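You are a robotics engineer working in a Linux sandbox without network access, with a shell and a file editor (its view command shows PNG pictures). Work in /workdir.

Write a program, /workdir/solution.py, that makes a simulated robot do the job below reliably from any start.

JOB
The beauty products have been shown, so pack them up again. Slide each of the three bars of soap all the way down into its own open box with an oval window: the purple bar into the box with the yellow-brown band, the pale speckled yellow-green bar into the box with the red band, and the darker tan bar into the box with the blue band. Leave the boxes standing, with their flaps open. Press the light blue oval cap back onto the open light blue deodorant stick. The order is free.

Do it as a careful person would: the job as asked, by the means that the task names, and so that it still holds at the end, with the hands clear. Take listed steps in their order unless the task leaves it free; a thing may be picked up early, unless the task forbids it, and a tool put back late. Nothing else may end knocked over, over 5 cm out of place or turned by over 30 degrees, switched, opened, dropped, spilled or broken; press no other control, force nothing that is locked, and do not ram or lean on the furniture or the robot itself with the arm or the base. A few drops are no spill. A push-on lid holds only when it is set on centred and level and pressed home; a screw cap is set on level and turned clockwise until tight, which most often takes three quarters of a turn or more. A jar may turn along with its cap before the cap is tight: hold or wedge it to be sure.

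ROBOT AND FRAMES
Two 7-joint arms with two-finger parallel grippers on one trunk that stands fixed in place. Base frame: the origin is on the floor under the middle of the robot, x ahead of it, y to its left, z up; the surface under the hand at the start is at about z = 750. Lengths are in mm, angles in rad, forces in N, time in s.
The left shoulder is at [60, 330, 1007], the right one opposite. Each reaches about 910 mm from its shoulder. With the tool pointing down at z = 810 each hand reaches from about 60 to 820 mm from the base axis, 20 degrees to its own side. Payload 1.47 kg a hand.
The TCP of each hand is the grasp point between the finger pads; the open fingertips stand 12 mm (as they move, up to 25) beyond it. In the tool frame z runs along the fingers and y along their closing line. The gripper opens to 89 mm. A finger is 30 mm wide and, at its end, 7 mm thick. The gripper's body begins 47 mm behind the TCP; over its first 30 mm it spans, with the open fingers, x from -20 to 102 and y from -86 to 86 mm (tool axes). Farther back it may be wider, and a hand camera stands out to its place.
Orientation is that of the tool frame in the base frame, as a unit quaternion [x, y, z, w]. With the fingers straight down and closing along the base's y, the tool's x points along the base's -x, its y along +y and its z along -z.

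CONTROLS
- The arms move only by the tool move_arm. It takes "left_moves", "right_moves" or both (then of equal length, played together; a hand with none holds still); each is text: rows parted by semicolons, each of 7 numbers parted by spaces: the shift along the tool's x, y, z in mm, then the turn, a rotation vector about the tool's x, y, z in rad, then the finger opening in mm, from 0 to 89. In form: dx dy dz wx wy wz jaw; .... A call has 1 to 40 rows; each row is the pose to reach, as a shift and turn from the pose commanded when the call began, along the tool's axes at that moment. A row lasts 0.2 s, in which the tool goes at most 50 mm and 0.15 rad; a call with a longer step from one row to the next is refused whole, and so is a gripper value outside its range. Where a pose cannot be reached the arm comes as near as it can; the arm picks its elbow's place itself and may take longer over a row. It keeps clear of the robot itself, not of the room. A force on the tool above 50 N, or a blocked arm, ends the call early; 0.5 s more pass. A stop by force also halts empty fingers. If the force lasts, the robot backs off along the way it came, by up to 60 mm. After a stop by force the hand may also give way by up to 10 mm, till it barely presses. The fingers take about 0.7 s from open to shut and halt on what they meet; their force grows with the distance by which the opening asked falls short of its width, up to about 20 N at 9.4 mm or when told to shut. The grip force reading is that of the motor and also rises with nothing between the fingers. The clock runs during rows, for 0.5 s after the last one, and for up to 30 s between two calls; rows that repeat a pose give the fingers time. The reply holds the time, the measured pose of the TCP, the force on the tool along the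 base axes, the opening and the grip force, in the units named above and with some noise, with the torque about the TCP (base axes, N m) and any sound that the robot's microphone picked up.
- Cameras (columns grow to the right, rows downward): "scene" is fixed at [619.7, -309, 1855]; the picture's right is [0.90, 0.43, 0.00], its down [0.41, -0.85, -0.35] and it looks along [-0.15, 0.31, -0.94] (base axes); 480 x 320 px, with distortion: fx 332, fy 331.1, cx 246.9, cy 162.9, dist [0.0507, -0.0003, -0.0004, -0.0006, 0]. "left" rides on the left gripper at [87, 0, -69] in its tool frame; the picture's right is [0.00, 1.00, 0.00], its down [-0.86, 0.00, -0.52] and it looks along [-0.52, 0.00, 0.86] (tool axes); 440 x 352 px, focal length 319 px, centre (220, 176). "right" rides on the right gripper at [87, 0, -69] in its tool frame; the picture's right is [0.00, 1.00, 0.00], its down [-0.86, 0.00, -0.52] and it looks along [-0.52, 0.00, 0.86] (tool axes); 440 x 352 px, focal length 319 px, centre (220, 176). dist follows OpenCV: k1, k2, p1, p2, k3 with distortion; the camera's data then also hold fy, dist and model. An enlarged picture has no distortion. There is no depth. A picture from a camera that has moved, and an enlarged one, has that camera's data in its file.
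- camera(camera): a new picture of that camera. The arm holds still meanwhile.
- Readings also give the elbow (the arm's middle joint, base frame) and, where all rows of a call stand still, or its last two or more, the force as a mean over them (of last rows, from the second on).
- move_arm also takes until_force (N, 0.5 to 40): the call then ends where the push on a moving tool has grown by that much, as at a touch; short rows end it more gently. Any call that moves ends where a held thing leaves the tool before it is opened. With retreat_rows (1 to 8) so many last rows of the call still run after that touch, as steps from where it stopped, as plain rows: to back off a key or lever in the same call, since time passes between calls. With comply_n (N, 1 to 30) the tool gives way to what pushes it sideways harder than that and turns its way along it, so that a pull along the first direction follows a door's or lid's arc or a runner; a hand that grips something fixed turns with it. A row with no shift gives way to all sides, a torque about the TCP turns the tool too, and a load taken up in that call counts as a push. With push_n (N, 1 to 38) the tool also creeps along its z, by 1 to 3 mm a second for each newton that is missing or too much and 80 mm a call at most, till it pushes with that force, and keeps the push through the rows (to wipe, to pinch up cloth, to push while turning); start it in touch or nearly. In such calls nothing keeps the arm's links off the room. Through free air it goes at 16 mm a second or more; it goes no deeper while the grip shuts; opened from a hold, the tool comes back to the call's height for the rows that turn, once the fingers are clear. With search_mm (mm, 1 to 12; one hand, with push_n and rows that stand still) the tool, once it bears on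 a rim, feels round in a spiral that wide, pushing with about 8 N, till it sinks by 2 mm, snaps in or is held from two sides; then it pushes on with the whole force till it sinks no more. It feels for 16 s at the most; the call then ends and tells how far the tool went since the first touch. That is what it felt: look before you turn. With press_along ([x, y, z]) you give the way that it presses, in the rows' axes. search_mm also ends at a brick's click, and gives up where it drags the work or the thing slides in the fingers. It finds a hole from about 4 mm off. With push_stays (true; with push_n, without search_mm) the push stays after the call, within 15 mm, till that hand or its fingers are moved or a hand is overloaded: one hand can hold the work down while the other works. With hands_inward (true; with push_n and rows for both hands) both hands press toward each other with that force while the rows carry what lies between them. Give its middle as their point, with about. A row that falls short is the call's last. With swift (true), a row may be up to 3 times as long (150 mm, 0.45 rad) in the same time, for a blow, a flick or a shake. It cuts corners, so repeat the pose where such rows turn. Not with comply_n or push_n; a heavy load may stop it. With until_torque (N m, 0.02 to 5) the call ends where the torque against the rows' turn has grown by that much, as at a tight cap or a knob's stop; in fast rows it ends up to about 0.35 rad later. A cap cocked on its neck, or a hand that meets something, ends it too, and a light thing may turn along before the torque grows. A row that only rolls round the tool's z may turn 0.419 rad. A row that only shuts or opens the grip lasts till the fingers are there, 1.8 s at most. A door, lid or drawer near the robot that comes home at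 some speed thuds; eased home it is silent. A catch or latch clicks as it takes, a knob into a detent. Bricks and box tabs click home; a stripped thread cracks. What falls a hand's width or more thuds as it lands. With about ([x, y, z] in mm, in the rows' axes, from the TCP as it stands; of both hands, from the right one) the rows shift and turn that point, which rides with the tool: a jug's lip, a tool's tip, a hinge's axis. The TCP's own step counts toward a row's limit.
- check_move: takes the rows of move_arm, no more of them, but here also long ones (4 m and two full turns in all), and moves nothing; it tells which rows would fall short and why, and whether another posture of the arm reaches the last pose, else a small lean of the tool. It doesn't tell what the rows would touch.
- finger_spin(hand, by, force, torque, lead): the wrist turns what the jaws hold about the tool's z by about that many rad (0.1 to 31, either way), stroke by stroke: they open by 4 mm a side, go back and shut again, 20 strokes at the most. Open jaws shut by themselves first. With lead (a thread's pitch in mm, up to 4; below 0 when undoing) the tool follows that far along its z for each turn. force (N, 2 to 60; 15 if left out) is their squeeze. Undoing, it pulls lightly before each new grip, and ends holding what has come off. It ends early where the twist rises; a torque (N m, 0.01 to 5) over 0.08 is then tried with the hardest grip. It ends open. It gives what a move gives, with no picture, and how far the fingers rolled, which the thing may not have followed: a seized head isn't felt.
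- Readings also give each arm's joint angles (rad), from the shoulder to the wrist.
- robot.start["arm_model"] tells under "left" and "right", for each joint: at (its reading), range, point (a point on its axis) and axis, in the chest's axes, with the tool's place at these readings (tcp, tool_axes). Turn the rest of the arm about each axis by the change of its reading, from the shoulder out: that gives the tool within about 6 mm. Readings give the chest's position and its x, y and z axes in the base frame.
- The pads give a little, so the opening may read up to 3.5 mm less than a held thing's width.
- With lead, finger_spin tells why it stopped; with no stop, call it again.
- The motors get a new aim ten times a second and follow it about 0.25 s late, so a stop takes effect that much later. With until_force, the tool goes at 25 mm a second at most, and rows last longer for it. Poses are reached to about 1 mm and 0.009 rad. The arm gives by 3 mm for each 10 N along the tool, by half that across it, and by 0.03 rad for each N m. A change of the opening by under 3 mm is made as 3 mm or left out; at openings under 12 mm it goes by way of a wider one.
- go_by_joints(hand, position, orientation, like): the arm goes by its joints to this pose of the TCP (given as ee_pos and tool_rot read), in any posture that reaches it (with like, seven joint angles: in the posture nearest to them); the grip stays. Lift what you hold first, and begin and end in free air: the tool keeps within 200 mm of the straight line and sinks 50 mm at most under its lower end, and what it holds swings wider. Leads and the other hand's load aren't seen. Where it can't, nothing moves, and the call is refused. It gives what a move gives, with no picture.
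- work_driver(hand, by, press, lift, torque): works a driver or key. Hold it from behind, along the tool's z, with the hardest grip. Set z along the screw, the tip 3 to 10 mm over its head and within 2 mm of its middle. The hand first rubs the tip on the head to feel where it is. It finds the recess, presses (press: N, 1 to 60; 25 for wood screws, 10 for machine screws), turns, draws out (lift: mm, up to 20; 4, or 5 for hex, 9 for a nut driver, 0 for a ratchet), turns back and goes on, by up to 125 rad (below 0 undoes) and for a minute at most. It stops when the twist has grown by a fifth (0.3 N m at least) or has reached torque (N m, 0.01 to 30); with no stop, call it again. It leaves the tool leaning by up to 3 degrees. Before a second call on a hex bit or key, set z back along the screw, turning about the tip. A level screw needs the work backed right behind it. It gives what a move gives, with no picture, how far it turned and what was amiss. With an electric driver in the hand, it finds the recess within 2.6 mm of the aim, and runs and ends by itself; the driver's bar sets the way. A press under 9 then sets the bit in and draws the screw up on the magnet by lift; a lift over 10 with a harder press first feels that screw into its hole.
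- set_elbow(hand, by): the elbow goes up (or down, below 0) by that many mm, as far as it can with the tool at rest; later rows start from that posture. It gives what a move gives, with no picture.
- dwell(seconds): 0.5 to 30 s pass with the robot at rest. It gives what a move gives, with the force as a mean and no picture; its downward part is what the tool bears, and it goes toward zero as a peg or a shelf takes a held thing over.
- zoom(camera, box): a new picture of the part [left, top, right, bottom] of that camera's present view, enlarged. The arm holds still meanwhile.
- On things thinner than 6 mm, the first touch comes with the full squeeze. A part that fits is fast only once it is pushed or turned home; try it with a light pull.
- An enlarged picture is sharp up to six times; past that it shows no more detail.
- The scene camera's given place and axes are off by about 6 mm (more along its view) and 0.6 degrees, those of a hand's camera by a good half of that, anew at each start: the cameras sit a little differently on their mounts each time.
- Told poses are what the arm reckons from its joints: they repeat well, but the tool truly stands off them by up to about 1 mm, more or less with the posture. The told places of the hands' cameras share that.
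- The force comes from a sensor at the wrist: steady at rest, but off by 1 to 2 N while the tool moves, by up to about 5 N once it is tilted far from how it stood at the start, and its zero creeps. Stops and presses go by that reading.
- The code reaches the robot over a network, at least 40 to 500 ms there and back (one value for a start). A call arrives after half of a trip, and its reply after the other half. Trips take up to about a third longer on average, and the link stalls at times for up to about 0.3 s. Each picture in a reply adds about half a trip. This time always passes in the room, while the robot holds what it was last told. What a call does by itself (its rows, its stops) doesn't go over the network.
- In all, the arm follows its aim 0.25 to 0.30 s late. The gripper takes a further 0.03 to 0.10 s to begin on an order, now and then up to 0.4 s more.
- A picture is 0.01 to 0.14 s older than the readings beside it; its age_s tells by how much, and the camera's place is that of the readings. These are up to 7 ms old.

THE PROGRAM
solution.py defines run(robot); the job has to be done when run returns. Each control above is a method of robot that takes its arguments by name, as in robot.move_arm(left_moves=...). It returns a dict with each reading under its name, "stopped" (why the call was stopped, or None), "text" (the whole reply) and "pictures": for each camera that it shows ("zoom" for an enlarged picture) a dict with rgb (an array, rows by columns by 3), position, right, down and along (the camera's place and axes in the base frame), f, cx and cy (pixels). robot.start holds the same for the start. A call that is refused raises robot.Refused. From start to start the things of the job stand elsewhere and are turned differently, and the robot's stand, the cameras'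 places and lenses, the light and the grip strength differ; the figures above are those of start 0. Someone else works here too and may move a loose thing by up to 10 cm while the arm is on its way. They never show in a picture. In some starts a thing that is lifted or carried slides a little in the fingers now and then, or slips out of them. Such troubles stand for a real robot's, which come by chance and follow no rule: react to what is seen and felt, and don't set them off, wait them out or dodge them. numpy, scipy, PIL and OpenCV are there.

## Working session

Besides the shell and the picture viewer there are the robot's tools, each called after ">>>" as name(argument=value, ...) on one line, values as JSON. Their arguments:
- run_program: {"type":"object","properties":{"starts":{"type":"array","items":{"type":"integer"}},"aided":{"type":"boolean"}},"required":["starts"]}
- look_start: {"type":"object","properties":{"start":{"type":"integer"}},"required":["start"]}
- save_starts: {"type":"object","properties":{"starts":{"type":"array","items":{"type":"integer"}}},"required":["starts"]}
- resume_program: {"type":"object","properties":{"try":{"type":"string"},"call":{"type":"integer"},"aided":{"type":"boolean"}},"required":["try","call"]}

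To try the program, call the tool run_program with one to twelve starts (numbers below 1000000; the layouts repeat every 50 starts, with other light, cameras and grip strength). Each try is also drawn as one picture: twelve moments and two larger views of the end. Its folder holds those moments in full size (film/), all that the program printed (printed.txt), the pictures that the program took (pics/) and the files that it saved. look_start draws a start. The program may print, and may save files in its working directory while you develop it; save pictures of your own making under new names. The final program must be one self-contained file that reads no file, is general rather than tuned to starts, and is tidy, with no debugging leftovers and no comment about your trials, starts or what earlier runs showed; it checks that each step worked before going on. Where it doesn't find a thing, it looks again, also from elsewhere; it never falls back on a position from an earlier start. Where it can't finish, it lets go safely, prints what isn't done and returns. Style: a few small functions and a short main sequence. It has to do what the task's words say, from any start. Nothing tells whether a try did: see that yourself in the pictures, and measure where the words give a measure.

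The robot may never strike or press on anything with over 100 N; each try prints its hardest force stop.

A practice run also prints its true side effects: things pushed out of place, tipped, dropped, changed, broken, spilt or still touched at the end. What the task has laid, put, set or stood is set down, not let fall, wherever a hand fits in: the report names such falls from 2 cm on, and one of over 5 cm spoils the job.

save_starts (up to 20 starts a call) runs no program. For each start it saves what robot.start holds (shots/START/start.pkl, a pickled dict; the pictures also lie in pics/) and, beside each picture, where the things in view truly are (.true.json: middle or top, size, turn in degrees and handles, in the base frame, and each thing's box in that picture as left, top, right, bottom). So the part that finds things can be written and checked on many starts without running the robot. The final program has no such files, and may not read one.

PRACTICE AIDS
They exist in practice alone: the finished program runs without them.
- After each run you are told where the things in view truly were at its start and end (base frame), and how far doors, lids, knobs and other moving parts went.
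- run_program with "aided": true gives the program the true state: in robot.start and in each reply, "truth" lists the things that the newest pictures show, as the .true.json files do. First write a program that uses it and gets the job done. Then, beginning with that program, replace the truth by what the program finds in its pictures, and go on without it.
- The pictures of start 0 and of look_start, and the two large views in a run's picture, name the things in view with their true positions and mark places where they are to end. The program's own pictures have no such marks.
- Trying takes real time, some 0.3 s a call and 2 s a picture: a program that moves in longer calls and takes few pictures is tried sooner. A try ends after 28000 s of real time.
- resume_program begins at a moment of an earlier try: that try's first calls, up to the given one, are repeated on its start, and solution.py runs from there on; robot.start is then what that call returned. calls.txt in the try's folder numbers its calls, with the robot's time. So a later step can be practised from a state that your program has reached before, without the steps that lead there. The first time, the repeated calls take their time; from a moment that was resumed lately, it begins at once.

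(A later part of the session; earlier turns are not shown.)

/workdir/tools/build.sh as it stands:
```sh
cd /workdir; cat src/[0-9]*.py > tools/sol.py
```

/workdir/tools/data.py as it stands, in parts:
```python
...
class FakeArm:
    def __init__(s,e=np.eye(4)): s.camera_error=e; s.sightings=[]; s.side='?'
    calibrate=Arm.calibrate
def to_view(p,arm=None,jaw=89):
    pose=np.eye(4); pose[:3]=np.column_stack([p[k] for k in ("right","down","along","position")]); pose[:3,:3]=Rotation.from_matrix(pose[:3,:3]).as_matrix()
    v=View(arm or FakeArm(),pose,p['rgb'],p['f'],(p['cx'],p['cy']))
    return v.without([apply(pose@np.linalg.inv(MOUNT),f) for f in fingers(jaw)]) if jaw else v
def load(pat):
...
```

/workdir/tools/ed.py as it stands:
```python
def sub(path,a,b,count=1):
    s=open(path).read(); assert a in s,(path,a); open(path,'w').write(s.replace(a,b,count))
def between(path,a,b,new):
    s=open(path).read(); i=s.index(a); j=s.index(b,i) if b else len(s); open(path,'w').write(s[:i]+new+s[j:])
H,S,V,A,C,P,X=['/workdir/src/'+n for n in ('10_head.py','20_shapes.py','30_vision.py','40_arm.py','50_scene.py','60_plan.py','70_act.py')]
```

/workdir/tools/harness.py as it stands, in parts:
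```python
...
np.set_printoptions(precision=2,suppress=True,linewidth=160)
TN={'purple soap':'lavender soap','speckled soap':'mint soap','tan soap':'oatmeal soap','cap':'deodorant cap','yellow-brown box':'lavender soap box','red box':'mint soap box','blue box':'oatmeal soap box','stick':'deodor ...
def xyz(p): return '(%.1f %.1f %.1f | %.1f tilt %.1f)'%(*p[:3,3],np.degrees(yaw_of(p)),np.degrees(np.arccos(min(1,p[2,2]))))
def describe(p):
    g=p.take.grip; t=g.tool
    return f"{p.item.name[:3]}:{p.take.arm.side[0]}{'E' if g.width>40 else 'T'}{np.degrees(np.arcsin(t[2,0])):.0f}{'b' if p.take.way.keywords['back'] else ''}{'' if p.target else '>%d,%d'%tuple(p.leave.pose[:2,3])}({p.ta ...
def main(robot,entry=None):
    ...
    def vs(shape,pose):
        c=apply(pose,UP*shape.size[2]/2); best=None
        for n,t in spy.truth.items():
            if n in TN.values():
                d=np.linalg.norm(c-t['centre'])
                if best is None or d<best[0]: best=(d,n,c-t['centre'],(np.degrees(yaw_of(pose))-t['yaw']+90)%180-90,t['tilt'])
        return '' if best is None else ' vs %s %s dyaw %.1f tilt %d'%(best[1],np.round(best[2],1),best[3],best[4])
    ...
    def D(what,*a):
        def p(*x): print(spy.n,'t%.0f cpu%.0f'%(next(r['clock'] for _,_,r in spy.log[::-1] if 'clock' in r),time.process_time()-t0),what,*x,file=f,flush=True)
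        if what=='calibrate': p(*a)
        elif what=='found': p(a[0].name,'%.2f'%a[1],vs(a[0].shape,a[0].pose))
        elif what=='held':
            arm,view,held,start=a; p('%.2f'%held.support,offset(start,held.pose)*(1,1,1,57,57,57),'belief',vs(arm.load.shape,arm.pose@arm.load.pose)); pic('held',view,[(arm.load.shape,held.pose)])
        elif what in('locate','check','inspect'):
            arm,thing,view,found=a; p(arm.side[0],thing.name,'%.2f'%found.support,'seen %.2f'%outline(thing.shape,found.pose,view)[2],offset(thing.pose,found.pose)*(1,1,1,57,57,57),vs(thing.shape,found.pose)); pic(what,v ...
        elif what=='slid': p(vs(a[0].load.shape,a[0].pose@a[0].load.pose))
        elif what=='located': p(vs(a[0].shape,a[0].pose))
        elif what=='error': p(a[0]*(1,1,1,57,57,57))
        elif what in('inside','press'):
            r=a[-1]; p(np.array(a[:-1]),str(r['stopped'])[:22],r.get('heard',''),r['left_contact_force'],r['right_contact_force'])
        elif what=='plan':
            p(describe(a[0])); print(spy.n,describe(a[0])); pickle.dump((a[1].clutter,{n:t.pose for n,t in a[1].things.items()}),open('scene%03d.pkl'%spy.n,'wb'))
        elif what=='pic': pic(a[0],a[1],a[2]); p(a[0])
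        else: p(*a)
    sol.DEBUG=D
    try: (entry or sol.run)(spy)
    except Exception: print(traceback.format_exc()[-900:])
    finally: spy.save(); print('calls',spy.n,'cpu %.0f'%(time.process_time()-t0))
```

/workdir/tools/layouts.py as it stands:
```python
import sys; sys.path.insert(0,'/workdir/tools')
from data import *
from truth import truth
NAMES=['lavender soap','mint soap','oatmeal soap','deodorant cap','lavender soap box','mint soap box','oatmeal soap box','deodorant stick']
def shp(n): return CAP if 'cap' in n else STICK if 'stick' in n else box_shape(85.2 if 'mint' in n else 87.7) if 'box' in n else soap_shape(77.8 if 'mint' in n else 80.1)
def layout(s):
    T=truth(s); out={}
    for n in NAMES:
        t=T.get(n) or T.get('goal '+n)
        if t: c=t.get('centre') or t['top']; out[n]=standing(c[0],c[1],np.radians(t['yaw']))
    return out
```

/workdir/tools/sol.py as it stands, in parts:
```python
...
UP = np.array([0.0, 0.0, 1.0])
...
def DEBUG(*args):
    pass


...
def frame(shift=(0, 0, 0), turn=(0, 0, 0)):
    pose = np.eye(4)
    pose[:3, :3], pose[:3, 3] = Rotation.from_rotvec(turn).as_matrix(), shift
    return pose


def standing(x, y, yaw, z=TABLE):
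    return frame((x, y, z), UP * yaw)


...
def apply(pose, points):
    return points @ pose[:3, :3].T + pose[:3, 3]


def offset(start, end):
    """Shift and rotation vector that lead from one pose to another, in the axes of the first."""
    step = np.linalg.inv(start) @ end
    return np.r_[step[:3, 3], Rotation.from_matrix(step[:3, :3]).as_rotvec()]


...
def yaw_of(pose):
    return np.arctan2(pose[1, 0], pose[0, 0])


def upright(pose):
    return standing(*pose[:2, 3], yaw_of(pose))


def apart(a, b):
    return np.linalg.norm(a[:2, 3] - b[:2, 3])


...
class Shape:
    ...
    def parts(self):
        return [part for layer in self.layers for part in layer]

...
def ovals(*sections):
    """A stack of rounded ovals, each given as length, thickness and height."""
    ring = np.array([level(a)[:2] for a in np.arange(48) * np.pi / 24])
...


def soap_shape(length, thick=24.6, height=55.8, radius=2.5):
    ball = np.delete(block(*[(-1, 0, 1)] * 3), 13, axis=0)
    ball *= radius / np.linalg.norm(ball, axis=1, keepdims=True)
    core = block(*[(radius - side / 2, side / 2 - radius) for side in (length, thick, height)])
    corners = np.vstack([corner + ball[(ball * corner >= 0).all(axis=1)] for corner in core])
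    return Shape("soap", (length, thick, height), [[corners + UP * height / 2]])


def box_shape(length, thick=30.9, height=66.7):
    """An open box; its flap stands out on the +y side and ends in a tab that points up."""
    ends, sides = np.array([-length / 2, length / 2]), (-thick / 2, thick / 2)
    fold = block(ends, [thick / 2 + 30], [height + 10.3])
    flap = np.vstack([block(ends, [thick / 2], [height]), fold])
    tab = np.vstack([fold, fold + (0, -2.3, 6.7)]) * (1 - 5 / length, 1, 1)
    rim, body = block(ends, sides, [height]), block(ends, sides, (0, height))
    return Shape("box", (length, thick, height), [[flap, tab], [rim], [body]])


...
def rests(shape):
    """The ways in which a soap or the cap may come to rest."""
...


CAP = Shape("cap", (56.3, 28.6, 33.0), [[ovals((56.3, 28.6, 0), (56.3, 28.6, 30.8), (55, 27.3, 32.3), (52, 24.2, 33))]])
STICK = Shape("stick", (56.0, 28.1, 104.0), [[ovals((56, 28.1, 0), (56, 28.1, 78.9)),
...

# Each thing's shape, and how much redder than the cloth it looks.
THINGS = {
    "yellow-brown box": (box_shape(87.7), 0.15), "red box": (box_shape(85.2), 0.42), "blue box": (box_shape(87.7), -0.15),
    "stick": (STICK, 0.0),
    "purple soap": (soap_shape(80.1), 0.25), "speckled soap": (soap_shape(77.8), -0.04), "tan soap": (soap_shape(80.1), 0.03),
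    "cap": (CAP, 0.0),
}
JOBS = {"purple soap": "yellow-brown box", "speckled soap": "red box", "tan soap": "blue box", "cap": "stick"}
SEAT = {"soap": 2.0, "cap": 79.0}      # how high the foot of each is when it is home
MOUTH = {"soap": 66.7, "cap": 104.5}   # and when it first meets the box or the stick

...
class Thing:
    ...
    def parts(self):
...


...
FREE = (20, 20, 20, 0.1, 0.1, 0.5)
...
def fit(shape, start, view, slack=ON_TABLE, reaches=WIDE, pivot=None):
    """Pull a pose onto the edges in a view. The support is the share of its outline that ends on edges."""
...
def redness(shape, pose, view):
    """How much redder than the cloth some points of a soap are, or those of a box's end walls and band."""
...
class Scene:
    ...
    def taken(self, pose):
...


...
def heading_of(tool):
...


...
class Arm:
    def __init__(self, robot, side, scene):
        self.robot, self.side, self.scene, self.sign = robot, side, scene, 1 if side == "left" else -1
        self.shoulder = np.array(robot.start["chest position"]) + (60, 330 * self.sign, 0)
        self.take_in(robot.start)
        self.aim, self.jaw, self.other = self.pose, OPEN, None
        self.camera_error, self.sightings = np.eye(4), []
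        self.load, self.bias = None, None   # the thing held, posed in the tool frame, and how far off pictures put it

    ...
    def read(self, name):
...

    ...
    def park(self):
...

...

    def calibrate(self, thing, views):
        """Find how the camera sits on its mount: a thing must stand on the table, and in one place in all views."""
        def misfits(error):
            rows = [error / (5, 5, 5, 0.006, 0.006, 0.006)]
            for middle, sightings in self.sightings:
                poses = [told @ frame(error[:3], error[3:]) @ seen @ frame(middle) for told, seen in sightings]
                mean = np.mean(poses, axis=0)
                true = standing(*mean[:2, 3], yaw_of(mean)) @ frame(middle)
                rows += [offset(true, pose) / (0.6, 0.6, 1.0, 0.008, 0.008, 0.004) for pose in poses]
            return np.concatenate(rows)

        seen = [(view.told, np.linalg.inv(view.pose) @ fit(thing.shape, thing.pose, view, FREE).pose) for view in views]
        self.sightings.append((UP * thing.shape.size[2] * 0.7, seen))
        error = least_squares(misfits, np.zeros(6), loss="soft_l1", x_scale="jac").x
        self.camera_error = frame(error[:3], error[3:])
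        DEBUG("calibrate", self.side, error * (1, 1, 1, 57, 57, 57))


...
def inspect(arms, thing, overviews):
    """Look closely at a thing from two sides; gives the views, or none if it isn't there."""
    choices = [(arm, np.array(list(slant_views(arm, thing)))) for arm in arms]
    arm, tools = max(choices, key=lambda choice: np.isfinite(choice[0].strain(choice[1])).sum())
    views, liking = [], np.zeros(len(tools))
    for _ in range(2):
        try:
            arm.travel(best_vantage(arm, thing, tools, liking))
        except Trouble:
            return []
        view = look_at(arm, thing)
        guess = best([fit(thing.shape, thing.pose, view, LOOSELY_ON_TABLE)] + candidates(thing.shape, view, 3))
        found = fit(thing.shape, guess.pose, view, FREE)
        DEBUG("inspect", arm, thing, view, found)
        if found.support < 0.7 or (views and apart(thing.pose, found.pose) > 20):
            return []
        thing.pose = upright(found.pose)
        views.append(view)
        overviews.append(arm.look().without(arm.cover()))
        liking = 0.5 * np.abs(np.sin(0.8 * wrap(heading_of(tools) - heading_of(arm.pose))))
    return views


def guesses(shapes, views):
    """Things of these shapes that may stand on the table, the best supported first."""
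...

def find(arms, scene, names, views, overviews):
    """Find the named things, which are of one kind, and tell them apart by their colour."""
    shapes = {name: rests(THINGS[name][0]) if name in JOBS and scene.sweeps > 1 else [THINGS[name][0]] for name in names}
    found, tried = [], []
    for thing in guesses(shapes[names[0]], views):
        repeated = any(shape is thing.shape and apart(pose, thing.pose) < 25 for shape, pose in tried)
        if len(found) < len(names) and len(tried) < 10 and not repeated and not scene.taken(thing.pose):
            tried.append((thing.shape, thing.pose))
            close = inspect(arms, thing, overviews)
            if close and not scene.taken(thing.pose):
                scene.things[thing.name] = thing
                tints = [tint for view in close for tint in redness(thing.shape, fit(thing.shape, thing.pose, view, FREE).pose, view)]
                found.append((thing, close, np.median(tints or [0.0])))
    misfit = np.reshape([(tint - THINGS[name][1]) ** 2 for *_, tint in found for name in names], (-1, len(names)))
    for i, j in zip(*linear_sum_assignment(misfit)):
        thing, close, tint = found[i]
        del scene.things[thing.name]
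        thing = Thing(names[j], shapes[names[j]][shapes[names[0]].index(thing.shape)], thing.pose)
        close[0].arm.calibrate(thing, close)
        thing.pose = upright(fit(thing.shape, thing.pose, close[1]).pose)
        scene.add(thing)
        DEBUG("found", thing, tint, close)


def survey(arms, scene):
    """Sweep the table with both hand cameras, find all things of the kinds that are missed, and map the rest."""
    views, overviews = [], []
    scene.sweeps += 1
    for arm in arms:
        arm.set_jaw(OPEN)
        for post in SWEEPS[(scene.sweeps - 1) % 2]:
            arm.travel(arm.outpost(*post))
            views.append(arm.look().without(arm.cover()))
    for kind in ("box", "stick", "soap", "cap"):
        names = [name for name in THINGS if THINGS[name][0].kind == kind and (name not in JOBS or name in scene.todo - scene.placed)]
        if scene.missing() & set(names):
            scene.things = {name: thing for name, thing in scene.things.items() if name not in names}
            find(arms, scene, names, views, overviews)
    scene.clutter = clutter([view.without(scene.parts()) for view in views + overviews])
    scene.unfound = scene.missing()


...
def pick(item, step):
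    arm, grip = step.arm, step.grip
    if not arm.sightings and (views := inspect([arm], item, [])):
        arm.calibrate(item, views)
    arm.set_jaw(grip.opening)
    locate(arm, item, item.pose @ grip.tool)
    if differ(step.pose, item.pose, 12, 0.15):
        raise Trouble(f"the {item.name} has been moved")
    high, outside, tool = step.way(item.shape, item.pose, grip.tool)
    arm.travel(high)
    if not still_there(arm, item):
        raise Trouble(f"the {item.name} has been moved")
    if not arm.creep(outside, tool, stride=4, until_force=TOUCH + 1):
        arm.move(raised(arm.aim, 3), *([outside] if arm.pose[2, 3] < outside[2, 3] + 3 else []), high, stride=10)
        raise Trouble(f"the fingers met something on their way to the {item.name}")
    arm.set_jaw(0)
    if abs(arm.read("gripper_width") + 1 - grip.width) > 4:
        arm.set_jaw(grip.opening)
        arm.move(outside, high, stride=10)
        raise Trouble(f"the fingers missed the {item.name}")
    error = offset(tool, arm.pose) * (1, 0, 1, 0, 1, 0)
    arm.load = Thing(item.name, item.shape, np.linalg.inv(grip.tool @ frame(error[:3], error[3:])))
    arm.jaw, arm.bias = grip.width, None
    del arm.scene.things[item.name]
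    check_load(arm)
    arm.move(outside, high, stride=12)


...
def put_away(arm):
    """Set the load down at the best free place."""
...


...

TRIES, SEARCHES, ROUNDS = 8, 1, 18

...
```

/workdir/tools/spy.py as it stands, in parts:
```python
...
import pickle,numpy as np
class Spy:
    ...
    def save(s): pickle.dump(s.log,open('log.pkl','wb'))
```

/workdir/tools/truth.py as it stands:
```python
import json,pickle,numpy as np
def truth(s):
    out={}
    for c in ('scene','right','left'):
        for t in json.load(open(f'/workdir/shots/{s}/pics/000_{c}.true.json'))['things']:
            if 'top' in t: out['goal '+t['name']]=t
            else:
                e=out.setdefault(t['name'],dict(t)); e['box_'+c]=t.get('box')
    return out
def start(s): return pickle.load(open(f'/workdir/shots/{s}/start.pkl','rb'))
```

```bash
cd /workdir && cat > /tmp/q.py <<'E'
import sys; sys.path.insert(0,'/workdir/tools')
from layouts import *
np.set_printoptions(precision=2,suppress=True,linewidth=160)
D=pickle.load(open('/tmp/sight.pkl','rb'))
for p,S in D.items():
  for side in('left','right'):
    s=[x for x in S if x['side']==side and np.linalg.norm(apply(x['told']@x['seen'],x['mid'])-apply(x['true'],x['mid']))<16 and np.abs(offset(x['true'],x['told']@x['seen'])[3:5]).max()<.05]
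    if len(s)<10: continue
    def res(e):
        return np.array([offset(x['told']@frame(e[:3],e[3:6])@frame(apply(x['seen'],x['mid'])*(1+e[[7,7,6]])),frame(apply(x['true'],x['mid']))@frame(turn=Rotation.from_matrix(x['told'][:3,:3]).as_rotvec()))[:3] for x in s])
    o=least_squares(lambda e:np.r_[(res(e)/(.5,.5,1.5)).ravel(),e[3:6]/.006],np.zeros(8),loss='soft_l1',x_scale='jac'); r=o.x; sd=np.sqrt(np.diag(np.linalg.inv(o.jac.T@o.jac)))
    R=res(r)
    print(p,side,len(s),r*(1,1,1,57,57,57,100,100),'sd',sd[[2,6,7]]*(1,100,100),'rms',R.std(0))
E
python /tmp/q.py; python - <<'E'
import pickle,json
for s in (0,1,2,3): 
    p=pickle.load(open(f'/workdir/shots/{s}/start.pkl','rb'))['pictures']; print([(k,round(v['f'],1),v['cx'],v['cy']) for k,v in p.items() if k!='scene'])
E
```

```text
017_start150 left 24 [-0.22 -0.15  4.19  0.11  0.19 -0.14  1.15  1.3 ] sd [1.13 0.33 0.27] rms [0.47 0.59 1.02]
017_start150 right 20 [-1.37  0.45  0.61  0.28  0.19 -0.1   1.38  1.95] sd [1.08 0.33 0.52] rms [0.57 1.2  0.95]
015_start218 left 23 [-1.    0.38 -3.15 -0.08 -0.05 -0.38  1.    1.41] sd [3.92 1.82 0.45] rms [0.32 0.36 1.01]
015_start241 left 23 [ 0.76  5.92 -3.85  0.32 -0.19 -0.29  0.45  1.79] sd [3.26 1.49 0.45] rms [0.23 0.3  0.79]
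015_start241 right 28 [-0.78 -2.68 -1.09 -0.34 -0.    0.19  3.26  0.68] sd [2.14 1.   0.25] rms [0.26 0.26 1.09]
015_start234 left 14 [-0.93 -4.3   2.58  0.08  0.23  0.14  0.23  2.5 ] sd [3.76 1.53 1.06] rms [0.49 0.32 0.65]
[('right', 318.8, 220.0, 176.0), ('left', 318.8, 220.0, 176.0)]
[('right', 318.8, 220.0, 176.0), ('left', 318.8, 220.0, 176.0)]
[('right', 318.8, 220.0, 176.0), ('left', 318.8, 220.0, 176.0)]
[('right', 318.8, 220.0, 176.0), ('left', 318.8, 220.0, 176.0)]
```

```bash
cd /workdir && python - <<'E'
import sys; sys.path.insert(0,'/workdir/tools')
from ed import *
sub(S,'thick=24.6, height=55.8','thick=25.0, height=56.3')
sub(S,'thick=30.9, height=66.7','thick=31.3, height=67.3')
sub(S,'[thick / 2 + 30], [height + 10.3]','[thick / 2 + 30.4], [height + 10.4]')
sub(S,'(0, -2.3, 6.7)','(0, -2.3, 6.8)')
between(S,'CAP = Shape(','# Each thing','''CAP = Shape("cap", (57.2, 29.0, 33.6), [[ovals((57.2, 29, 0), (57.2, 29, 31.4), (55.9, 27.7, 32.9), (52.9, 24.6, 33.6))]])
STICK = Shape("stick", (56.6, 28.4, 105.0), [[ovals((56.6, 28.4, 0), (56.6, 28.4, 79.7)),
                                             ovals((50.5, 25.3, 79.7), (50.5, 25.3, 97.5), (45.7, 22.8, 101.3), (25, 10, 105))]])
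CAPPED = Shape("stick", (57.2, 29.0, 112.6), [[np.vstack([ovals((56.6, 28.4, 0)), CAP.parts[0] + UP * 79])]])

''')
s=open(S).read().replace('87.7','88.7').replace('85.2','86.2').replace('80.1','81.0').replace('77.8','78.7').replace('"soap": 66.7','"soap": 66.5'); open(S,'w').write(s)
T='/workdir/tools/layouts.py'; s=open(T).read().replace('87.7','88.7').replace('85.2','86.2').replace('80.1','81.0').replace('77.8','78.7'); open(T,'w').write(s)
between(A,'    def calibrate(',None,'''    def calibrate(self, thing, looks):
        """Find how the camera sits on its mount: a thing must stand on the table, and in one place in all its views."""
        def misfits(error):
            rows = [error / (4, 4, 4, 0.006, 0.006, 0.006)]
            for middle, sightings in self.sightings.values():
                poses = [told @ frame(error[:3], error[3:]) @ seen @ frame(middle) for told, seen in sightings]
                mean = np.mean(poses, axis=0)
                true = standing(*mean[:2, 3], yaw_of(mean)) @ frame(middle)
                for pose, (told, _) in zip(poses, sightings):
                    rows += [(pose - true)[:3, 3] @ told[:3, :3] / (0.6, 0.6, 1.5), offset(true, pose)[3:] / 0.01]
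            return np.concatenate(rows)

        seen = [(view.told, np.linalg.inv(view.pose) @ pose) for view, pose in looks]
        self.sightings.setdefault(thing, (UP * thing.shape.size[2] * 0.7, []))[1].extend(seen)
        error = least_squares(misfits, np.zeros(6), loss="soft_l1", x_scale="jac").x
        self.camera_error = frame(error[:3], error[3:])
        DEBUG("calibrate", self.side, error * (1, 1, 1, 57, 57, 57))


''')
sub(A,'self.camera_error, self.sightings = np.eye(4), []','self.camera_error, self.sightings = np.eye(4), {}')
sub('/workdir/tools/data.py','s.sightings=[]','s.sightings={}')
E
sh tools/build.sh; python tools/sightings.py; python /tmp/q.py | cut -c1-150; cat > /tmp/r.py <<'E'
import sys; sys.path.insert(0,'/workdir/tools')
from layouts import *
np.set_printoptions(precision=1,suppress=True,linewidth=160)
S=pickle.load(open('/tmp/sight.pkl','rb'))['017_start150']; L=pickle.load(open('/workdir/runs/017_start150/log.pkl','rb'))
for side in('left','right'):
  for add in (0,1):
    arm=FakeArm(); s=[x for x in S if x['side']==side]; things={n:Thing(n,shp(n),None) for n in NAMES}; errs=[]
    for x in s:
        v=to_view(L[x['i']][2]['pictures']['zoom'],arm,0); far=x['told'][2,3]>1100
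        key=things.setdefault((x['name'],tuple(x['true'][:2,3])),Thing(x['name'],shp(x['name']),None))
        if far and x['i']<100 or (add and not far): arm.calibrate(key,[(v,v.pose@x['seen'])])
        if not far: errs.append((fit(key.shape,x['true'],v).pose-x['true'])[:2,3])
    print(side,add,offset(np.eye(4),arm.camera_error)*(1,1,1,57,57,57),*errs)
E
python /tmp/r.py
```

```text
017_start150 left 23 [-0.27 -0.24  3.13  0.1   0.21 -0.16  0.14  0.15] sd [1.08 0.32 0.26] rms [0.47 0.57 1.41]
017_start150 right 20 [-1.37  0.48  0.06  0.26  0.19 -0.1   0.25  0.73] sd [1.06 0.32 0.51] rms [0.57 1.11 0.87]
015_start218 left 23 [-0.99  0.42 -3.33 -0.11 -0.06 -0.35 -0.29  0.29] sd [4.2  1.93 0.47] rms [0.34 0.34 1.08]
015_start241 left 22 [ 0.73  6.26 -3.96  0.36 -0.19 -0.29 -0.85  0.67] sd [3.4  1.54 0.44] rms [0.21 0.37 0.86]
015_start241 right 28 [-0.99 -2.69 -2.93 -0.29  0.07  0.15  2.66 -0.66] sd [2.22 1.03 0.26] rms [0.28 0.31 1.41]
015_start234 left 14 [-0.92 -4.11  2.37  0.1   0.23  0.15 -1.01  1.8 ] sd [3.75 1.52 1.03] rms [0.5  0.32 0.99]
left 0 [ 0.7 -2.   2.9 -0.2  0.1 -0. ] [-0.2 -1.4] [-0.2 -1.4] [-0.2 -0.6] [-0.4 -0.6] [-0.7 -0.8] [-0.6 -0.8] [-0.7 -1.3] [ 0.4 -1.5] [-0.2 -1.5] [-0.6 -1.1]
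left 1 [ 0.7 -1.4  3.2 -0.1  0.1  0. ] [-0.2 -1.4] [-0.1 -1.4] [-0.2 -0.7] [-0.2 -0.6] [-0.7 -0.8] [-0.7 -0.6] [-0.9 -1. ] [ 0.1 -1.2] [-0.6 -1.1] [-0.7 -0.8]
right 0 [ 0.1 -0.3  1.7  0.1  0.1  0.2] [ 1.  -1.3] [ 1.  -1.1] [ 1.9 -1.3] [ 2.  -1.8] [-0.1 -0.3] [ 0.1 -0.3] [ 0.6 -1.9] [ 0.9 -1.4] [ 0.9 -1. ] [ 0.8 -1.2]
right 1 [-0.2  0.3  1.1  0.1  0.1  0.1] [ 0.9 -1.5] [ 0.7 -1.5] [ 1.8 -1.7] [ 2.  -2.3] [-0.3  0.2] [-0.   0.2] [ 0.6 -2. ] [ 0.8 -1.7] [ 0.5 -0.9] [ 0.3 -1. ]
```

```bash
cd /workdir && python - <<'E'
import sys; sys.path.insert(0,'/workdir/tools')
from ed import *
sub(C,'''"""Look closely at a thing from two sides; gives the views, or none if it isn't there."""''','''"""Look closely at a thing from two sides; gives each view with the pose seen in it, or none if it isn't there."""''')
sub(C,"    views, liking = [], np.zeros(len(tools))","    looks, liking = [], np.zeros(len(tools))")
sub(C,"(views and apart(thing.pose, found.pose) > 20)","(looks and apart(thing.pose, found.pose) > 25)")
sub(C,"        views.append(view)\n","        looks.append((view, found.pose))\n")
sub(C,"heading_of(arm.pose))))\n    return views","heading_of(arm.pose))))\n    return looks")
between(C,'def find(arms','def survey(','''def find(arms, scene, names, views, overviews):
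    """Find the named things, which are of one kind, and tell them apart by their colour and length."""
    shapes = {name: rests(THINGS[name][0]) if name in JOBS and scene.sweeps > 1 else [THINGS[name][0]] for name in names}
    found, tried = [], []
    for thing in guesses(shapes[names[0]], views):
        repeated = any(shape is thing.shape and apart(pose, thing.pose) < 25 for shape, pose in tried)
        if len(found) < len(names) and len(tried) < 10 and not repeated and not scene.taken(thing.pose):
            tried.append((thing.shape, thing.pose))
            looks = inspect(arms, thing, overviews)
            if looks and not scene.taken(thing.pose):
                scene.things[thing.name] = thing
                rest = shapes[names[0]].index(thing.shape)
                found.append((thing, [likeness(Thing(name, shapes[name][rest], thing.pose), looks) for name in names]))
    misfits = np.reshape([match.misfit for _, matches in found for match in matches], (-1, len(names)))
    chosen = [found[i][1][j] for i, j in zip(*linear_sum_assignment(misfits))]
    for thing, _ in found:
        del scene.things[thing.name]
    for _, thing, arm, sightings in chosen:
        arm.calibrate(thing, sightings)
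    for _, thing, arm, sightings in chosen:
        thing.pose = upright(np.mean([told @ arm.camera_error @ seen for told, seen in sightings], axis=0))
        scene.add(thing)
        DEBUG("found", thing)


''')
sub(C,'def find(arms','''Match = namedtuple("Match", "misfit thing arm sightings")


def likeness(thing, looks):
    """How badly a named thing matches what these looks show."""
    fits = [(view, fit(thing.shape, pose, view, FREE)) for view, pose in looks]
    tints = np.array([tint for view, found in fits for tint in redness(thing.shape, found.pose, view)] or [0.0])
    if thing.shape.kind == "box":
        tints = tints[np.abs(tints) >= np.median(np.abs(tints))]
    support = np.mean([found.support for _, found in fits])
    DEBUG("tint", thing.name, round(np.median(tints), 2), len(tints), round(support, 2))
    sightings = [(view.told, np.linalg.inv(view.pose) @ found.pose) for view, found in fits]
    return Match(((np.median(tints) - THINGS[thing.name][1]) / 0.05) ** 2 - support / 0.05, thing, looks[0][0].arm, sightings)


def find(arms''')
sub(A,"def calibrate(self, thing, looks):","def calibrate(self, thing, sightings):")
sub(A,'''for middle, sightings in self.sightings.values():
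                poses = [told @ frame(error[:3], error[3:]) @ seen @ frame(middle) for told, seen in sightings]''','''for middle, group in self.sightings:
                poses = [told @ frame(error[:3], error[3:]) @ seen @ frame(middle) for told, seen in group]''')
sub(A,"zip(poses, sightings)","zip(poses, group)")
between(A,"        seen = [(view.told","        error = least","        self.sightings.append((UP * thing.shape.size[2] * 0.7, sightings))\n")
sub(A,'np.eye(4), {}','np.eye(4), []'); sub('/workdir/tools/data.py','s.sightings={}','s.sightings=[]')
sub(X,'''(views := inspect([arm], item, [])):
        arm.calibrate(item, views)''','''(looks := inspect([arm], item, [])):
        arm.calibrate(item, likeness(item, looks).sightings)''')
sub(X,'''    for arm in arms:
        arm.park()
''','''    for arm in arms:
        if arm.load:
            put_away(arm)
        arm.park()
''')
sub(X,"8, 1, 18","6, 1, 13")
T='/workdir/tools/harness.py'
sub(T,"p(a[0].name,'%.2f'%a[1],vs(a[0].shape,a[0].pose))","p(a[0].name,vs(a[0].shape,a[0].pose))")
sub(T,"p(describe(a[0])); print(spy.n,describe(a[0]));","p(describe(a[0]));")
sub(T,"    finally: spy.save(); print('calls',spy.n,'cpu %.0f'%(time.process_time()-t0))",'''    finally:
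        if spy.truth:
            spy.camera(camera='scene'); out=[]
            for a,b in JOBS.items():
                a,b=spy.truth.get(TN[a]),spy.truth.get(TN[b])
                out.append('?' if not(a and b) else 'ok' if np.hypot(*np.subtract(a['centre'],b['centre'])[:2])<4 and a['centre'][2] in(779,780,781,846,847) and b['tilt']<3 else 'BAD%s'%a['centre'])
            print(*out,end=' ')
        spy.save(); print('cpu %.0f'%(time.process_time()-t0))''')
sub(T,"    sol.DEBUG=D","    sol.DEBUG=D; sol.print=lambda *a:(print(spy.n,*a),D('SAY',*a))")
E
cat > tools/summ.py <<'E'
"""python tools/summ.py 018 : compact summary of runs"""
import sys,glob,re,numpy as np
num=lambda s:np.array([float(x) for x in s.split()])
for d in sorted(glob.glob('/workdir/runs/%s*'%sys.argv[1])):
    out=[]; tints=[]; held=loc=None; ferr=[]; low=[]
    for l in open(d+'/dbg.txt'):
        w=l.split(); k=w[3] if len(w)>3 else ''; v=re.findall(r'\[([^\]]*)\]',l)
        try:
            if k=='tint': tints.append((w[4],w[-3],w[-1]))
            elif k=='found' and 'vs' in l:
                ferr.append(np.abs(num(v[-1])).max()); n={'purple':'lavender','speckled':'mint','tan':'oatmeal','yellow-brown':'lavender','red':'mint','blue':'oatmeal'}.get(w[4],'deodorant')
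                if 'vs '+n not in l or ferr[-1]>4: out.append('WRONG(%s)'%' '.join(w[4:]))
            elif k=='plan': out.append('\n  %s %s'%(w[0],w[4]))
            elif k=='held':
                if 'vs' in l: held=num(v[-1])
                if float(w[4])<.8: out.append('held%s@%s'%(w[4],w[0]))
            elif k=='slid': out.append('slid@'+w[0]); held=num(v[-1]) if v else held
            elif k=='located' and v: loc=num(v[-1])
            elif k in('locate','check'):
                s=float(w[w.index('seen')-1])
                if s<(.85 if k=='locate' else .6): out.append('%s%.2f@%s'%(k,s,w[0]))
            elif k=='inspect':
                s=float(w[w.index('seen')-1])
                if s<.85: low.append('%.2f@%s'%(s,w[0]))
            elif k=='inside': out.append('e%s in%.0f'%('' if held is None else np.round(held-np.r_[loc[:2],0],1),num(v[0])[0]))
            elif k=='press': out.append('p%s%s'%(np.round(num(v[0]),1) if v[0].strip() else '','snap' if 'snap' in l else ''))
            elif k=='refused': out.append('ref@'+w[0])
            elif k=='SAY': out.append('!'+w[0])
        except Exception as e: out.append('?'+k)
    T=[]; 
    for n,t,s in tints:
        if n in('yellow-brown','purple'): T.append(t+'/'+s)
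        elif n in('red','speckled'): T.append('/'+s+' ')
    print(d.split('/')[-1],w[1],'ferr %.1f'%max(ferr or [0]),''.join(T).replace('0.','.'),'low',*low[:8],re.sub(r'\[ ','[',re.sub(' +',' ',' '.join(out))))
E
sh tools/build.sh; python -c "
import sys; sys.path.insert(0,'tools'); import harness"
```

```text
(no output)
```

>>> run_program(starts=[250,52,68,84], aided=true)

```text
start 250: the program ran to its end; ended at 434 s after 279 calls; force stops 0; side effects: none; picture: runs/018_start250/film.png
truly, at the start (base frame, mm): lavender soap middle [310.0, -29.0, 778.0], turned -149.0 degrees; lavender soap box top [468.0, -132.0, 752.0], turned -87.0 degrees; mint soap middle [374.0, -346.0, 778.0], turned -69.0 degrees; mint soap box top [772.0, 24.0, 752.0], turned -81.0 degrees; oatmeal soap middle [310.0, 131.0, 778.0], turned 44.0 degrees; oatmeal soap box top [614.0, -137.0, 752.0], turned 85.0 degrees; deodorant stick middle [877.0, 238.0, 802.0], turned 126.0 degrees; lavender soap box flap middle [499.0, -130.0, 823.0], turned to 160.0 degrees (shut 0.0, open 160.0); lavender soap box middle [468.0, -132.0, 783.0], turned -87.0 degrees; oatmeal soap box flap middle [583.0, -135.0, 823.0], turned to 160.0 degrees (shut 0.0, open 160.0); deodorant cap middle [520.0, 240.0, 767.0], turned -90.0 degrees; perfume vial middle [571.0, -207.0, 758.0], turned -93.0 degrees; oatmeal soap box middle [614.0, -137.0, 783.0], turned 85.0 degrees; perfume sample box flap middle [573.0, -261.0, 759.0], turned to 0.0 degrees (shut 0.0, open 160.0); body butter jar lid middle [667.0, 310.0, 808.0], turned -76.0 degrees; yellow cage hook middle [556.0, -394.0, 813.0], turned to -0.0 degrees (shut 0.0, open 80.0)
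truly, at the end (base frame, mm): lavender soap middle [468.0, -133.0, 780.0], turned -87.0 degrees; lavender soap box top [469.0, -132.0, 752.0], turned -87.0 degrees; mint soap middle [772.0, 23.0, 780.0], turned -81.0 degrees; oatmeal soap middle [614.0, -137.0, 780.0], turned 87.0 degrees; deodorant stick middle [878.0, 238.0, 802.0], turned 127.0 degrees
truly, parts that move: lavender soap box flap turns from 0 (shut) to 160 (open) degrees: 160 at the start, 160 to 160 on the way, 160 at the end; oatmeal soap box flap turns from 0 (shut) to 160 (open) degrees: 160 at the start, 160 to 160 on the way, 160 at the end; perfume sample box flap turns from 0 (shut) to 160 (open) degrees: 0 at the start, 0 to 0 on the way, 0 at the end; yellow cage hook turns from 0 (shut) to 80 (open) degrees: -0 at the start, -0 to -0 on the way, -0 at the end; yellow cage lid turns from 0 (shut) to 105 (open) degrees: -0 at the start, -0 to -0 on the way, -0 at the end; face oil box flap turns from 0 (shut) to 160 (open) degrees: -0 at the start, -0 to -0 on the way, -0 at the end; mint soap box flap turns from 0 (shut) to 160 (open) degrees: 160 at the start, 160 to 160 on the way, 160 at the end; face sponge box flap turns from 0 (shut) to 160 (open) degrees: -0 at the start, -0 to -0 on the way, -0 at the end
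233 the left arm did not get where it was sent
ok ok ok ok cpu 46

start 52: the program ran to its end; ended at 647 s after 370 calls; force stops 0; side effects: none; picture: runs/018_start52/film.png
truly, at the start (base frame, mm): lavender soap middle [259.0, -61.0, 778.0], turned -104.0 degrees; lavender soap box top [715.0, -34.0, 752.0], turned 169.0 degrees; mint soap middle [333.0, -90.0, 778.0], turned 99.0 degrees; mint soap box top [596.0, -175.0, 752.0], turned 136.0 degrees; oatmeal soap middle [470.0, -91.0, 778.0], turned 107.0 degrees; oatmeal soap box top [526.0, 90.0, 752.0], turned -80.0 degrees; deodorant stick middle [778.0, -91.0, 802.0], turned -6.0 degrees; oatmeal soap box flap middle [557.0, 95.0, 823.0], turned to 160.0 degrees (shut 0.0, open 160.0); mint soap box flap middle [574.0, -197.0, 823.0], turned to 160.0 degrees (shut 0.0, open 160.0); oatmeal soap box middle [526.0, 90.0, 783.0], turned -80.0 degrees; deodorant cap middle [520.0, 190.0, 767.0], turned -90.0 degrees; perfume vial middle [571.0, -257.0, 758.0], turned -93.0 degrees; perfume sample box flap middle [573.0, -311.0, 759.0], turned to 0.0 degrees (shut 0.0, open 160.0); mint soap box middle [596.0, -175.0, 783.0], turned 136.0 degrees; yellow cage hook middle [556.0, -444.0, 813.0], turned to -0.0 degrees (shut 0.0, open 80.0); yellow cage lid middle [595.0, -448.0, 835.0], turned to -0.0 degrees (shut 0.0, open 105.0)
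truly, at the end (base frame, mm): lavender soap middle [718.0, -31.0, 780.0], turned -13.0 degrees; lavender soap box top [718.0, -32.0, 752.0], turned 167.0 degrees; mint soap middle [598.0, -175.0, 780.0], turned -44.0 degrees; oatmeal soap middle [518.0, 89.0, 780.0], turned 100.0 degrees; deodorant stick middle [779.0, -90.0, 802.0], turned -6.0 degrees
truly, parts that move: oatmeal soap box flap turns from 0 (shut) to 160 (open) degrees: 160 at the start, 160 to 160 on the way, 160 at the end; mint soap box flap turns from 0 (shut) to 160 (open) degrees: 160 at the start, 160 to 160 on the way, 160 at the end; perfume sample box flap turns from 0 (shut) to 160 (open) degrees: 0 at the start, 0 to 0 on the way, 0 at the end; yellow cage hook turns from 0 (shut) to 80 (open) degrees: -0 at the start, -0 to -0 on the way, -0 at the end; yellow cage lid turns from 0 (shut) to 105 (open) degrees: -0 at the start, -0 to -0 on the way, -0 at the end; lavender soap box flap turns from 0 (shut) to 160 (open) degrees: 160 at the start, 160 to 160 on the way, 160 at the end; face oil box flap turns from 0 (shut) to 160 (open) degrees: -0 at the start, -0 to -0 on the way, -0 at the end; mirror head turns from 0 (shut) to 35 (open) degrees: 0 at the start, 0 to 0 on the way, 0 at the end
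135 the speckled soap is not where it was
230 the cap would not go to the stick in this grip
ok ok ok ok cpu 73

start 68: the program ran to its end; ended at 416 s after 282 calls; force stops 0; side effects: none; picture: runs/018_start68/film.png
truly, at the start (base frame, mm): lavender soap middle [411.0, -132.0, 778.0], turned -120.0 degrees; lavender soap box top [539.0, -46.0, 752.0], turned -93.0 degrees; mint soap middle [336.0, -21.0, 778.0], turned 133.0 degrees; mint soap box top [885.0, -41.0, 752.0], turned -41.0 degrees; oatmeal soap middle [409.0, 337.0, 778.0], turned -62.0 degrees; oatmeal soap box top [486.0, 104.0, 752.0], turned -158.0 degrees; deodorant stick middle [781.0, 39.0, 802.0], turned -62.0 degrees; lavender soap box flap middle [570.0, -48.0, 823.0], turned to 160.0 degrees (shut 0.0, open 160.0); lavender soap box middle [539.0, -46.0, 783.0], turned -93.0 degrees; oatmeal soap box flap middle [498.0, 75.0, 823.0], turned to 160.0 degrees (shut 0.0, open 160.0); perfume vial middle [621.0, -207.0, 758.0], turned -93.0 degrees; oatmeal soap box middle [486.0, 104.0, 783.0], turned -158.0 degrees; perfume sample box flap middle [623.0, -261.0, 759.0], turned to 0.0 degrees (shut 0.0, open 160.0); perfume cap middle [665.0, -209.0, 758.0], turned -93.0 degrees; deodorant cap middle [570.0, 240.0, 767.0], turned -90.0 degrees; yellow cage hook middle [606.0, -394.0, 813.0], turned to -0.0 degrees (shut 0.0, open 80.0)
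truly, at the end (base frame, mm): lavender soap middle [536.0, -47.0, 780.0], turned -93.0 degrees; mint soap middle [879.0, -35.0, 780.0], turned 138.0 degrees; oatmeal soap middle [482.0, 111.0, 780.0], turned 22.0 degrees; deodorant stick middle [782.0, 39.0, 802.0], turned -62.0 degrees
truly, parts that move: lavender soap box flap turns from 0 (shut) to 160 (open) degrees: 160 at the start, 160 to 160 on the way, 160 at the end; oatmeal soap box flap turns from 0 (shut) to 160 (open) degrees: 160 at the start, 160 to 160 on the way, 160 at the end; perfume sample box flap turns from 0 (shut) to 160 (open) degrees: 0 at the start, 0 to 0 on the way, 0 at the end; yellow cage hook turns from 0 (shut) to 80 (open) degrees: -0 at the start, -0 to -0 on the way, -0 at the end; yellow cage lid turns from 0 (shut) to 105 (open) degrees: -0 at the start, -0 to -0 on the way, -0 at the end; black cage lid turns from 0 (shut) to 105 (open) degrees: -0 at the start, -0 to -0 on the way, -0 at the end; face sponge box flap turns from 0 (shut) to 160 (open) degrees: -0 at the start, -0 to -0 on the way, -0 at the end; face oil box flap turns from 0 (shut) to 160 (open) degrees: -0 at the start, -0 to -0 on the way, -0 at the end
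202 the red box is out of the left hand's reach
202 the red box is out of the left hand's reach
202 the red box is out of the left hand's reach
202 the red box is out of the left hand's reach
281 not done: the purple soap is not home at the yellow-brown box
281 not done: the speckled soap is not home at the red box
ok ok ok ok cpu 52

start 84: the program ran to its end; ended at 494 s after 316 calls; force stops 0; side effects: none; picture: runs/018_start84/film.png
truly, at the start (base frame, mm): lavender soap middle [829.0, 356.0, 778.0], turned 144.0 degrees; lavender soap box top [627.0, 351.0, 752.0], turned -70.0 degrees; mint soap middle [920.0, 531.0, 778.0], turned 157.0 degrees; mint soap box top [773.0, 644.0, 752.0], turned -69.0 degrees; oatmeal soap middle [810.0, 82.0, 778.0], turned 81.0 degrees; oatmeal soap box top [575.0, 250.0, 752.0], turned 143.0 degrees; deodorant stick middle [228.0, 245.0, 802.0], turned 150.0 degrees; foundation cap middle [463.0, 111.0, 820.0], turned 99.0 degrees; primer tube middle [462.0, 69.0, 804.0], turned -79.0 degrees; lipstick cap middle [418.0, 14.0, 797.0], turned 93.0 degrees; face sponge box flap middle [515.0, 597.0, 854.0], turned to -0.0 degrees (shut 0.0, open 160.0); body butter jar lid middle [583.0, 90.0, 808.0], turned 104.0 degrees; foundation bottle middle [463.0, 111.0, 788.0], turned 99.0 degrees; lipstick middle [418.0, 14.0, 781.0], turned 93.0 degrees; oil dropper middle [450.0, 191.0, 802.0], turned 104.0 degrees; cleansing balm jar lid middle [428.0, -78.0, 787.0], turned 77.0 degrees
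truly, at the end (base frame, mm): lavender soap middle [626.0, 351.0, 780.0], turned 110.0 degrees; lavender soap box top [627.0, 351.0, 752.0], turned -70.0 degrees; mint soap middle [919.0, 521.0, 762.0], turned 149.0 degrees; mint soap box top [772.0, 647.0, 752.0], turned -69.0 degrees; oatmeal soap middle [576.0, 251.0, 780.0], turned 143.0 degrees; deodorant stick middle [231.0, 247.0, 802.0], turned 154.0 degrees; mirror head middle [465.0, -420.0, 950.0], turned to 0.0 degrees (shut 0.0, open 35.0); face sponge box flap middle [515.0, 597.0, 854.0], turned to -0.0 degrees (shut 0.0, open 160.0); silk hydrangea bunch middle [517.0, 868.0, 876.0], turned 90.0 degrees; face sponge box middle [518.0, 598.0, 809.0], turned 100.0 degrees
truly, parts that move: face sponge box flap turns from 0 (shut) to 160 (open) degrees: -0 at the start, -0 to -0 on the way, -0 at the end; face oil box flap turns from 0 (shut) to 160 (open) degrees: -0 at the start, -0 to -0 on the way, -0 at the end; mirror head turns from 0 (shut) to 35 (open) degrees: 0 at the start, 0 to 0 on the way, 0 at the end; face brush head turns from 0 (shut) to 360 (open) degrees: 0 at the start, 0 to 0 on the way, 0 at the end; big roller stone turns from 0 (shut) to 360 (open) degrees: 1 at the start, 1 to 1 on the way, 1 at the end; small roller stone turns from 0 (shut) to 360 (open) degrees: 1.3 at the start, 1.3 to 1.3 on the way, 1.3 at the end; oatmeal soap box flap turns from 0 (shut) to 160 (open) degrees: 160 at the start, 160 to 160 on the way, 160 at the end; lavender soap box flap turns from 0 (shut) to 160 (open) degrees: 160 at the start, 160 to 160 on the way, 160 at the end
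166 the cap has slipped out of the fingers
222 the cap has been moved
242 the cap caught on the stick
250 the cap caught on the stick
258 the cap caught on the stick
259 the cap would not go to the stick in this grip
273 the cap has been moved
312 the speckled soap has slipped out of the fingers
315 not done: the cap is not home at the stick
315 not done: the speckled soap is not home at the red box
ok BAD[919.0, 521.0, 762.0] ok ok cpu 73
```

```bash
cd /workdir; python tools/summ.py 018 | cut -c1-260
```

```text
018_start250 t426 ferr 3.8 .55/.76/.91 -.18/.98/.91 .16/.99/.92 .02/1.0/1.0 .26/1.0/1.0 -.05/1.0/1.0  low 0.75@46 0.72@53 0.47@57 0.71@62 0.60@66 
 123 tan:rT0(0.0+0.1) e[-1.1 1. 0.4] in0 p[0.2] 
 157 pur:rT0(0.0+0.1) e[-0.1 0.8 0.6] in-0 p[-0.1] 
 186 spe:lT45(0.2+0.6) e[0.4 -0.3 -0.8] in1 p[0.3] 
 222 cap:lE45(0.5+4.2) ref@233 ref@233 !233 
 241 cap:lE45(0.9+3.8) e[0.6 0. 0.3] in0 psnap p[0.9]
018_start52 t639 ferr 395.6 -.14/.9/.83 .13/.84/.76 .56/.92/.94 -.01/1.0/1.0 .25/.98/.99 -.03/.76/.75 .28/.99/.99 /1.0  low 0.81@33 0.80@40 0.68@82 0.76@84 0.76@88 0.52@172 0.41@180 0.70@185 WRONG(speckled soap vs deodorant cap [238.2 395.6 11.1] dyaw -90.0 ti
 97 tan:lT0(0.0+0.1) e[1.7 1.2 -0.3] in1 locate0.48@121 p[-1.3] 
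 130 spe:lT15(1.3+0.1) locate0.40@134 !135 
 214 cap:rT15(0.8+5.4) !230 
 239 cap:rT30(0.1+4.0) held0.79@253 held0.76@256 e[-0.2 0. -0.5] in-1 psnap p[-0.] 
 270 pur:rE15(8.7+0.8) held0.76@289 e[-0.1 0.3 1.2] in0 p[-0.5] 
 338 spe:rT0(0.1+0.1) e[-2.2 0.5 0.9] in-1 p[-0.5]
018_start68 t416 ferr 2.7 -.18/.95/.87 .57/.91/.96 -.05/1.0/1.0 .25/1.0/1.0 -.0/1.0/1.0 .48/.78/.99 .15/.92/.78 -.18/.94/.86  low 0.55@54 0.76@231 0.80@235 
 95 tan:lT0(0.1+0.1) held0.72@111 e[0.6 -1.1 -0.7] in1 locate0.52@118 p[-0.3] 
 127 cap:lT30(0.5+0.4) e[0.2 0. -0.6] in1 psnap p[0.1] 
 158 spe:lT0>648,132(0.0+0.0) slid@175 
 179 spe:lT55(0.9+9.5) held0.78@189 held0.79@194 e[0.4 -0.5 -0.6] in13 !202 !202 !202 !202 
 254 pur:rT0(0.0+0.1) e[-1.8 2.4 1.4] in0 !281 !281
018_start84 t494 ferr 149.3 -.2/.97/.86 .16/.99/.86 .43/.84/.89 .04/1.0/1.0 .28/1.0/1.0 -.03/1.0/1.0  low 0.74@47 WRONG(red box vs mint soap [-149.3 109.4 5.6] dyaw 39.0 tilt 0) 
 91 pur:lT30(0.3+0.3) slid@105 e[2. 0.2 1. ] in1 p[-0.7] 
 121 tan:lE30(0.5+0.5) e[0.1 -0.9 0.5] in1 p[-0.8] 
 153 cap:lE15>456,372(0.3+0.4) !166 
 199 cap:lE-45b>792,84(7.5+0.0) held0.78@208 held0.42@215 
 219 cap:lE30(0.5+1.1) !222 
 222 cap:lE45(0.6+1.1) held0.46@237 held0.53@240 e[-0.7 -0.7 -0.5] in21 !242 held0.49@245 held0.49@248 e[-1.2 -1.3 -0.3] in20 !250 held0.50@253 held0.56@256 e[-0.6 -0.5 -0.5] in20 !258 !259 held0.39@266 
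 270 cap:lE45(1.0+1.5) !273 
 273 cap:lE30(0.9+1.6) e[-1. -1. 0.4] in-0 psnap 
 298 spe:lT62>744,132(22.0+1.4) !312 !315 !315
```

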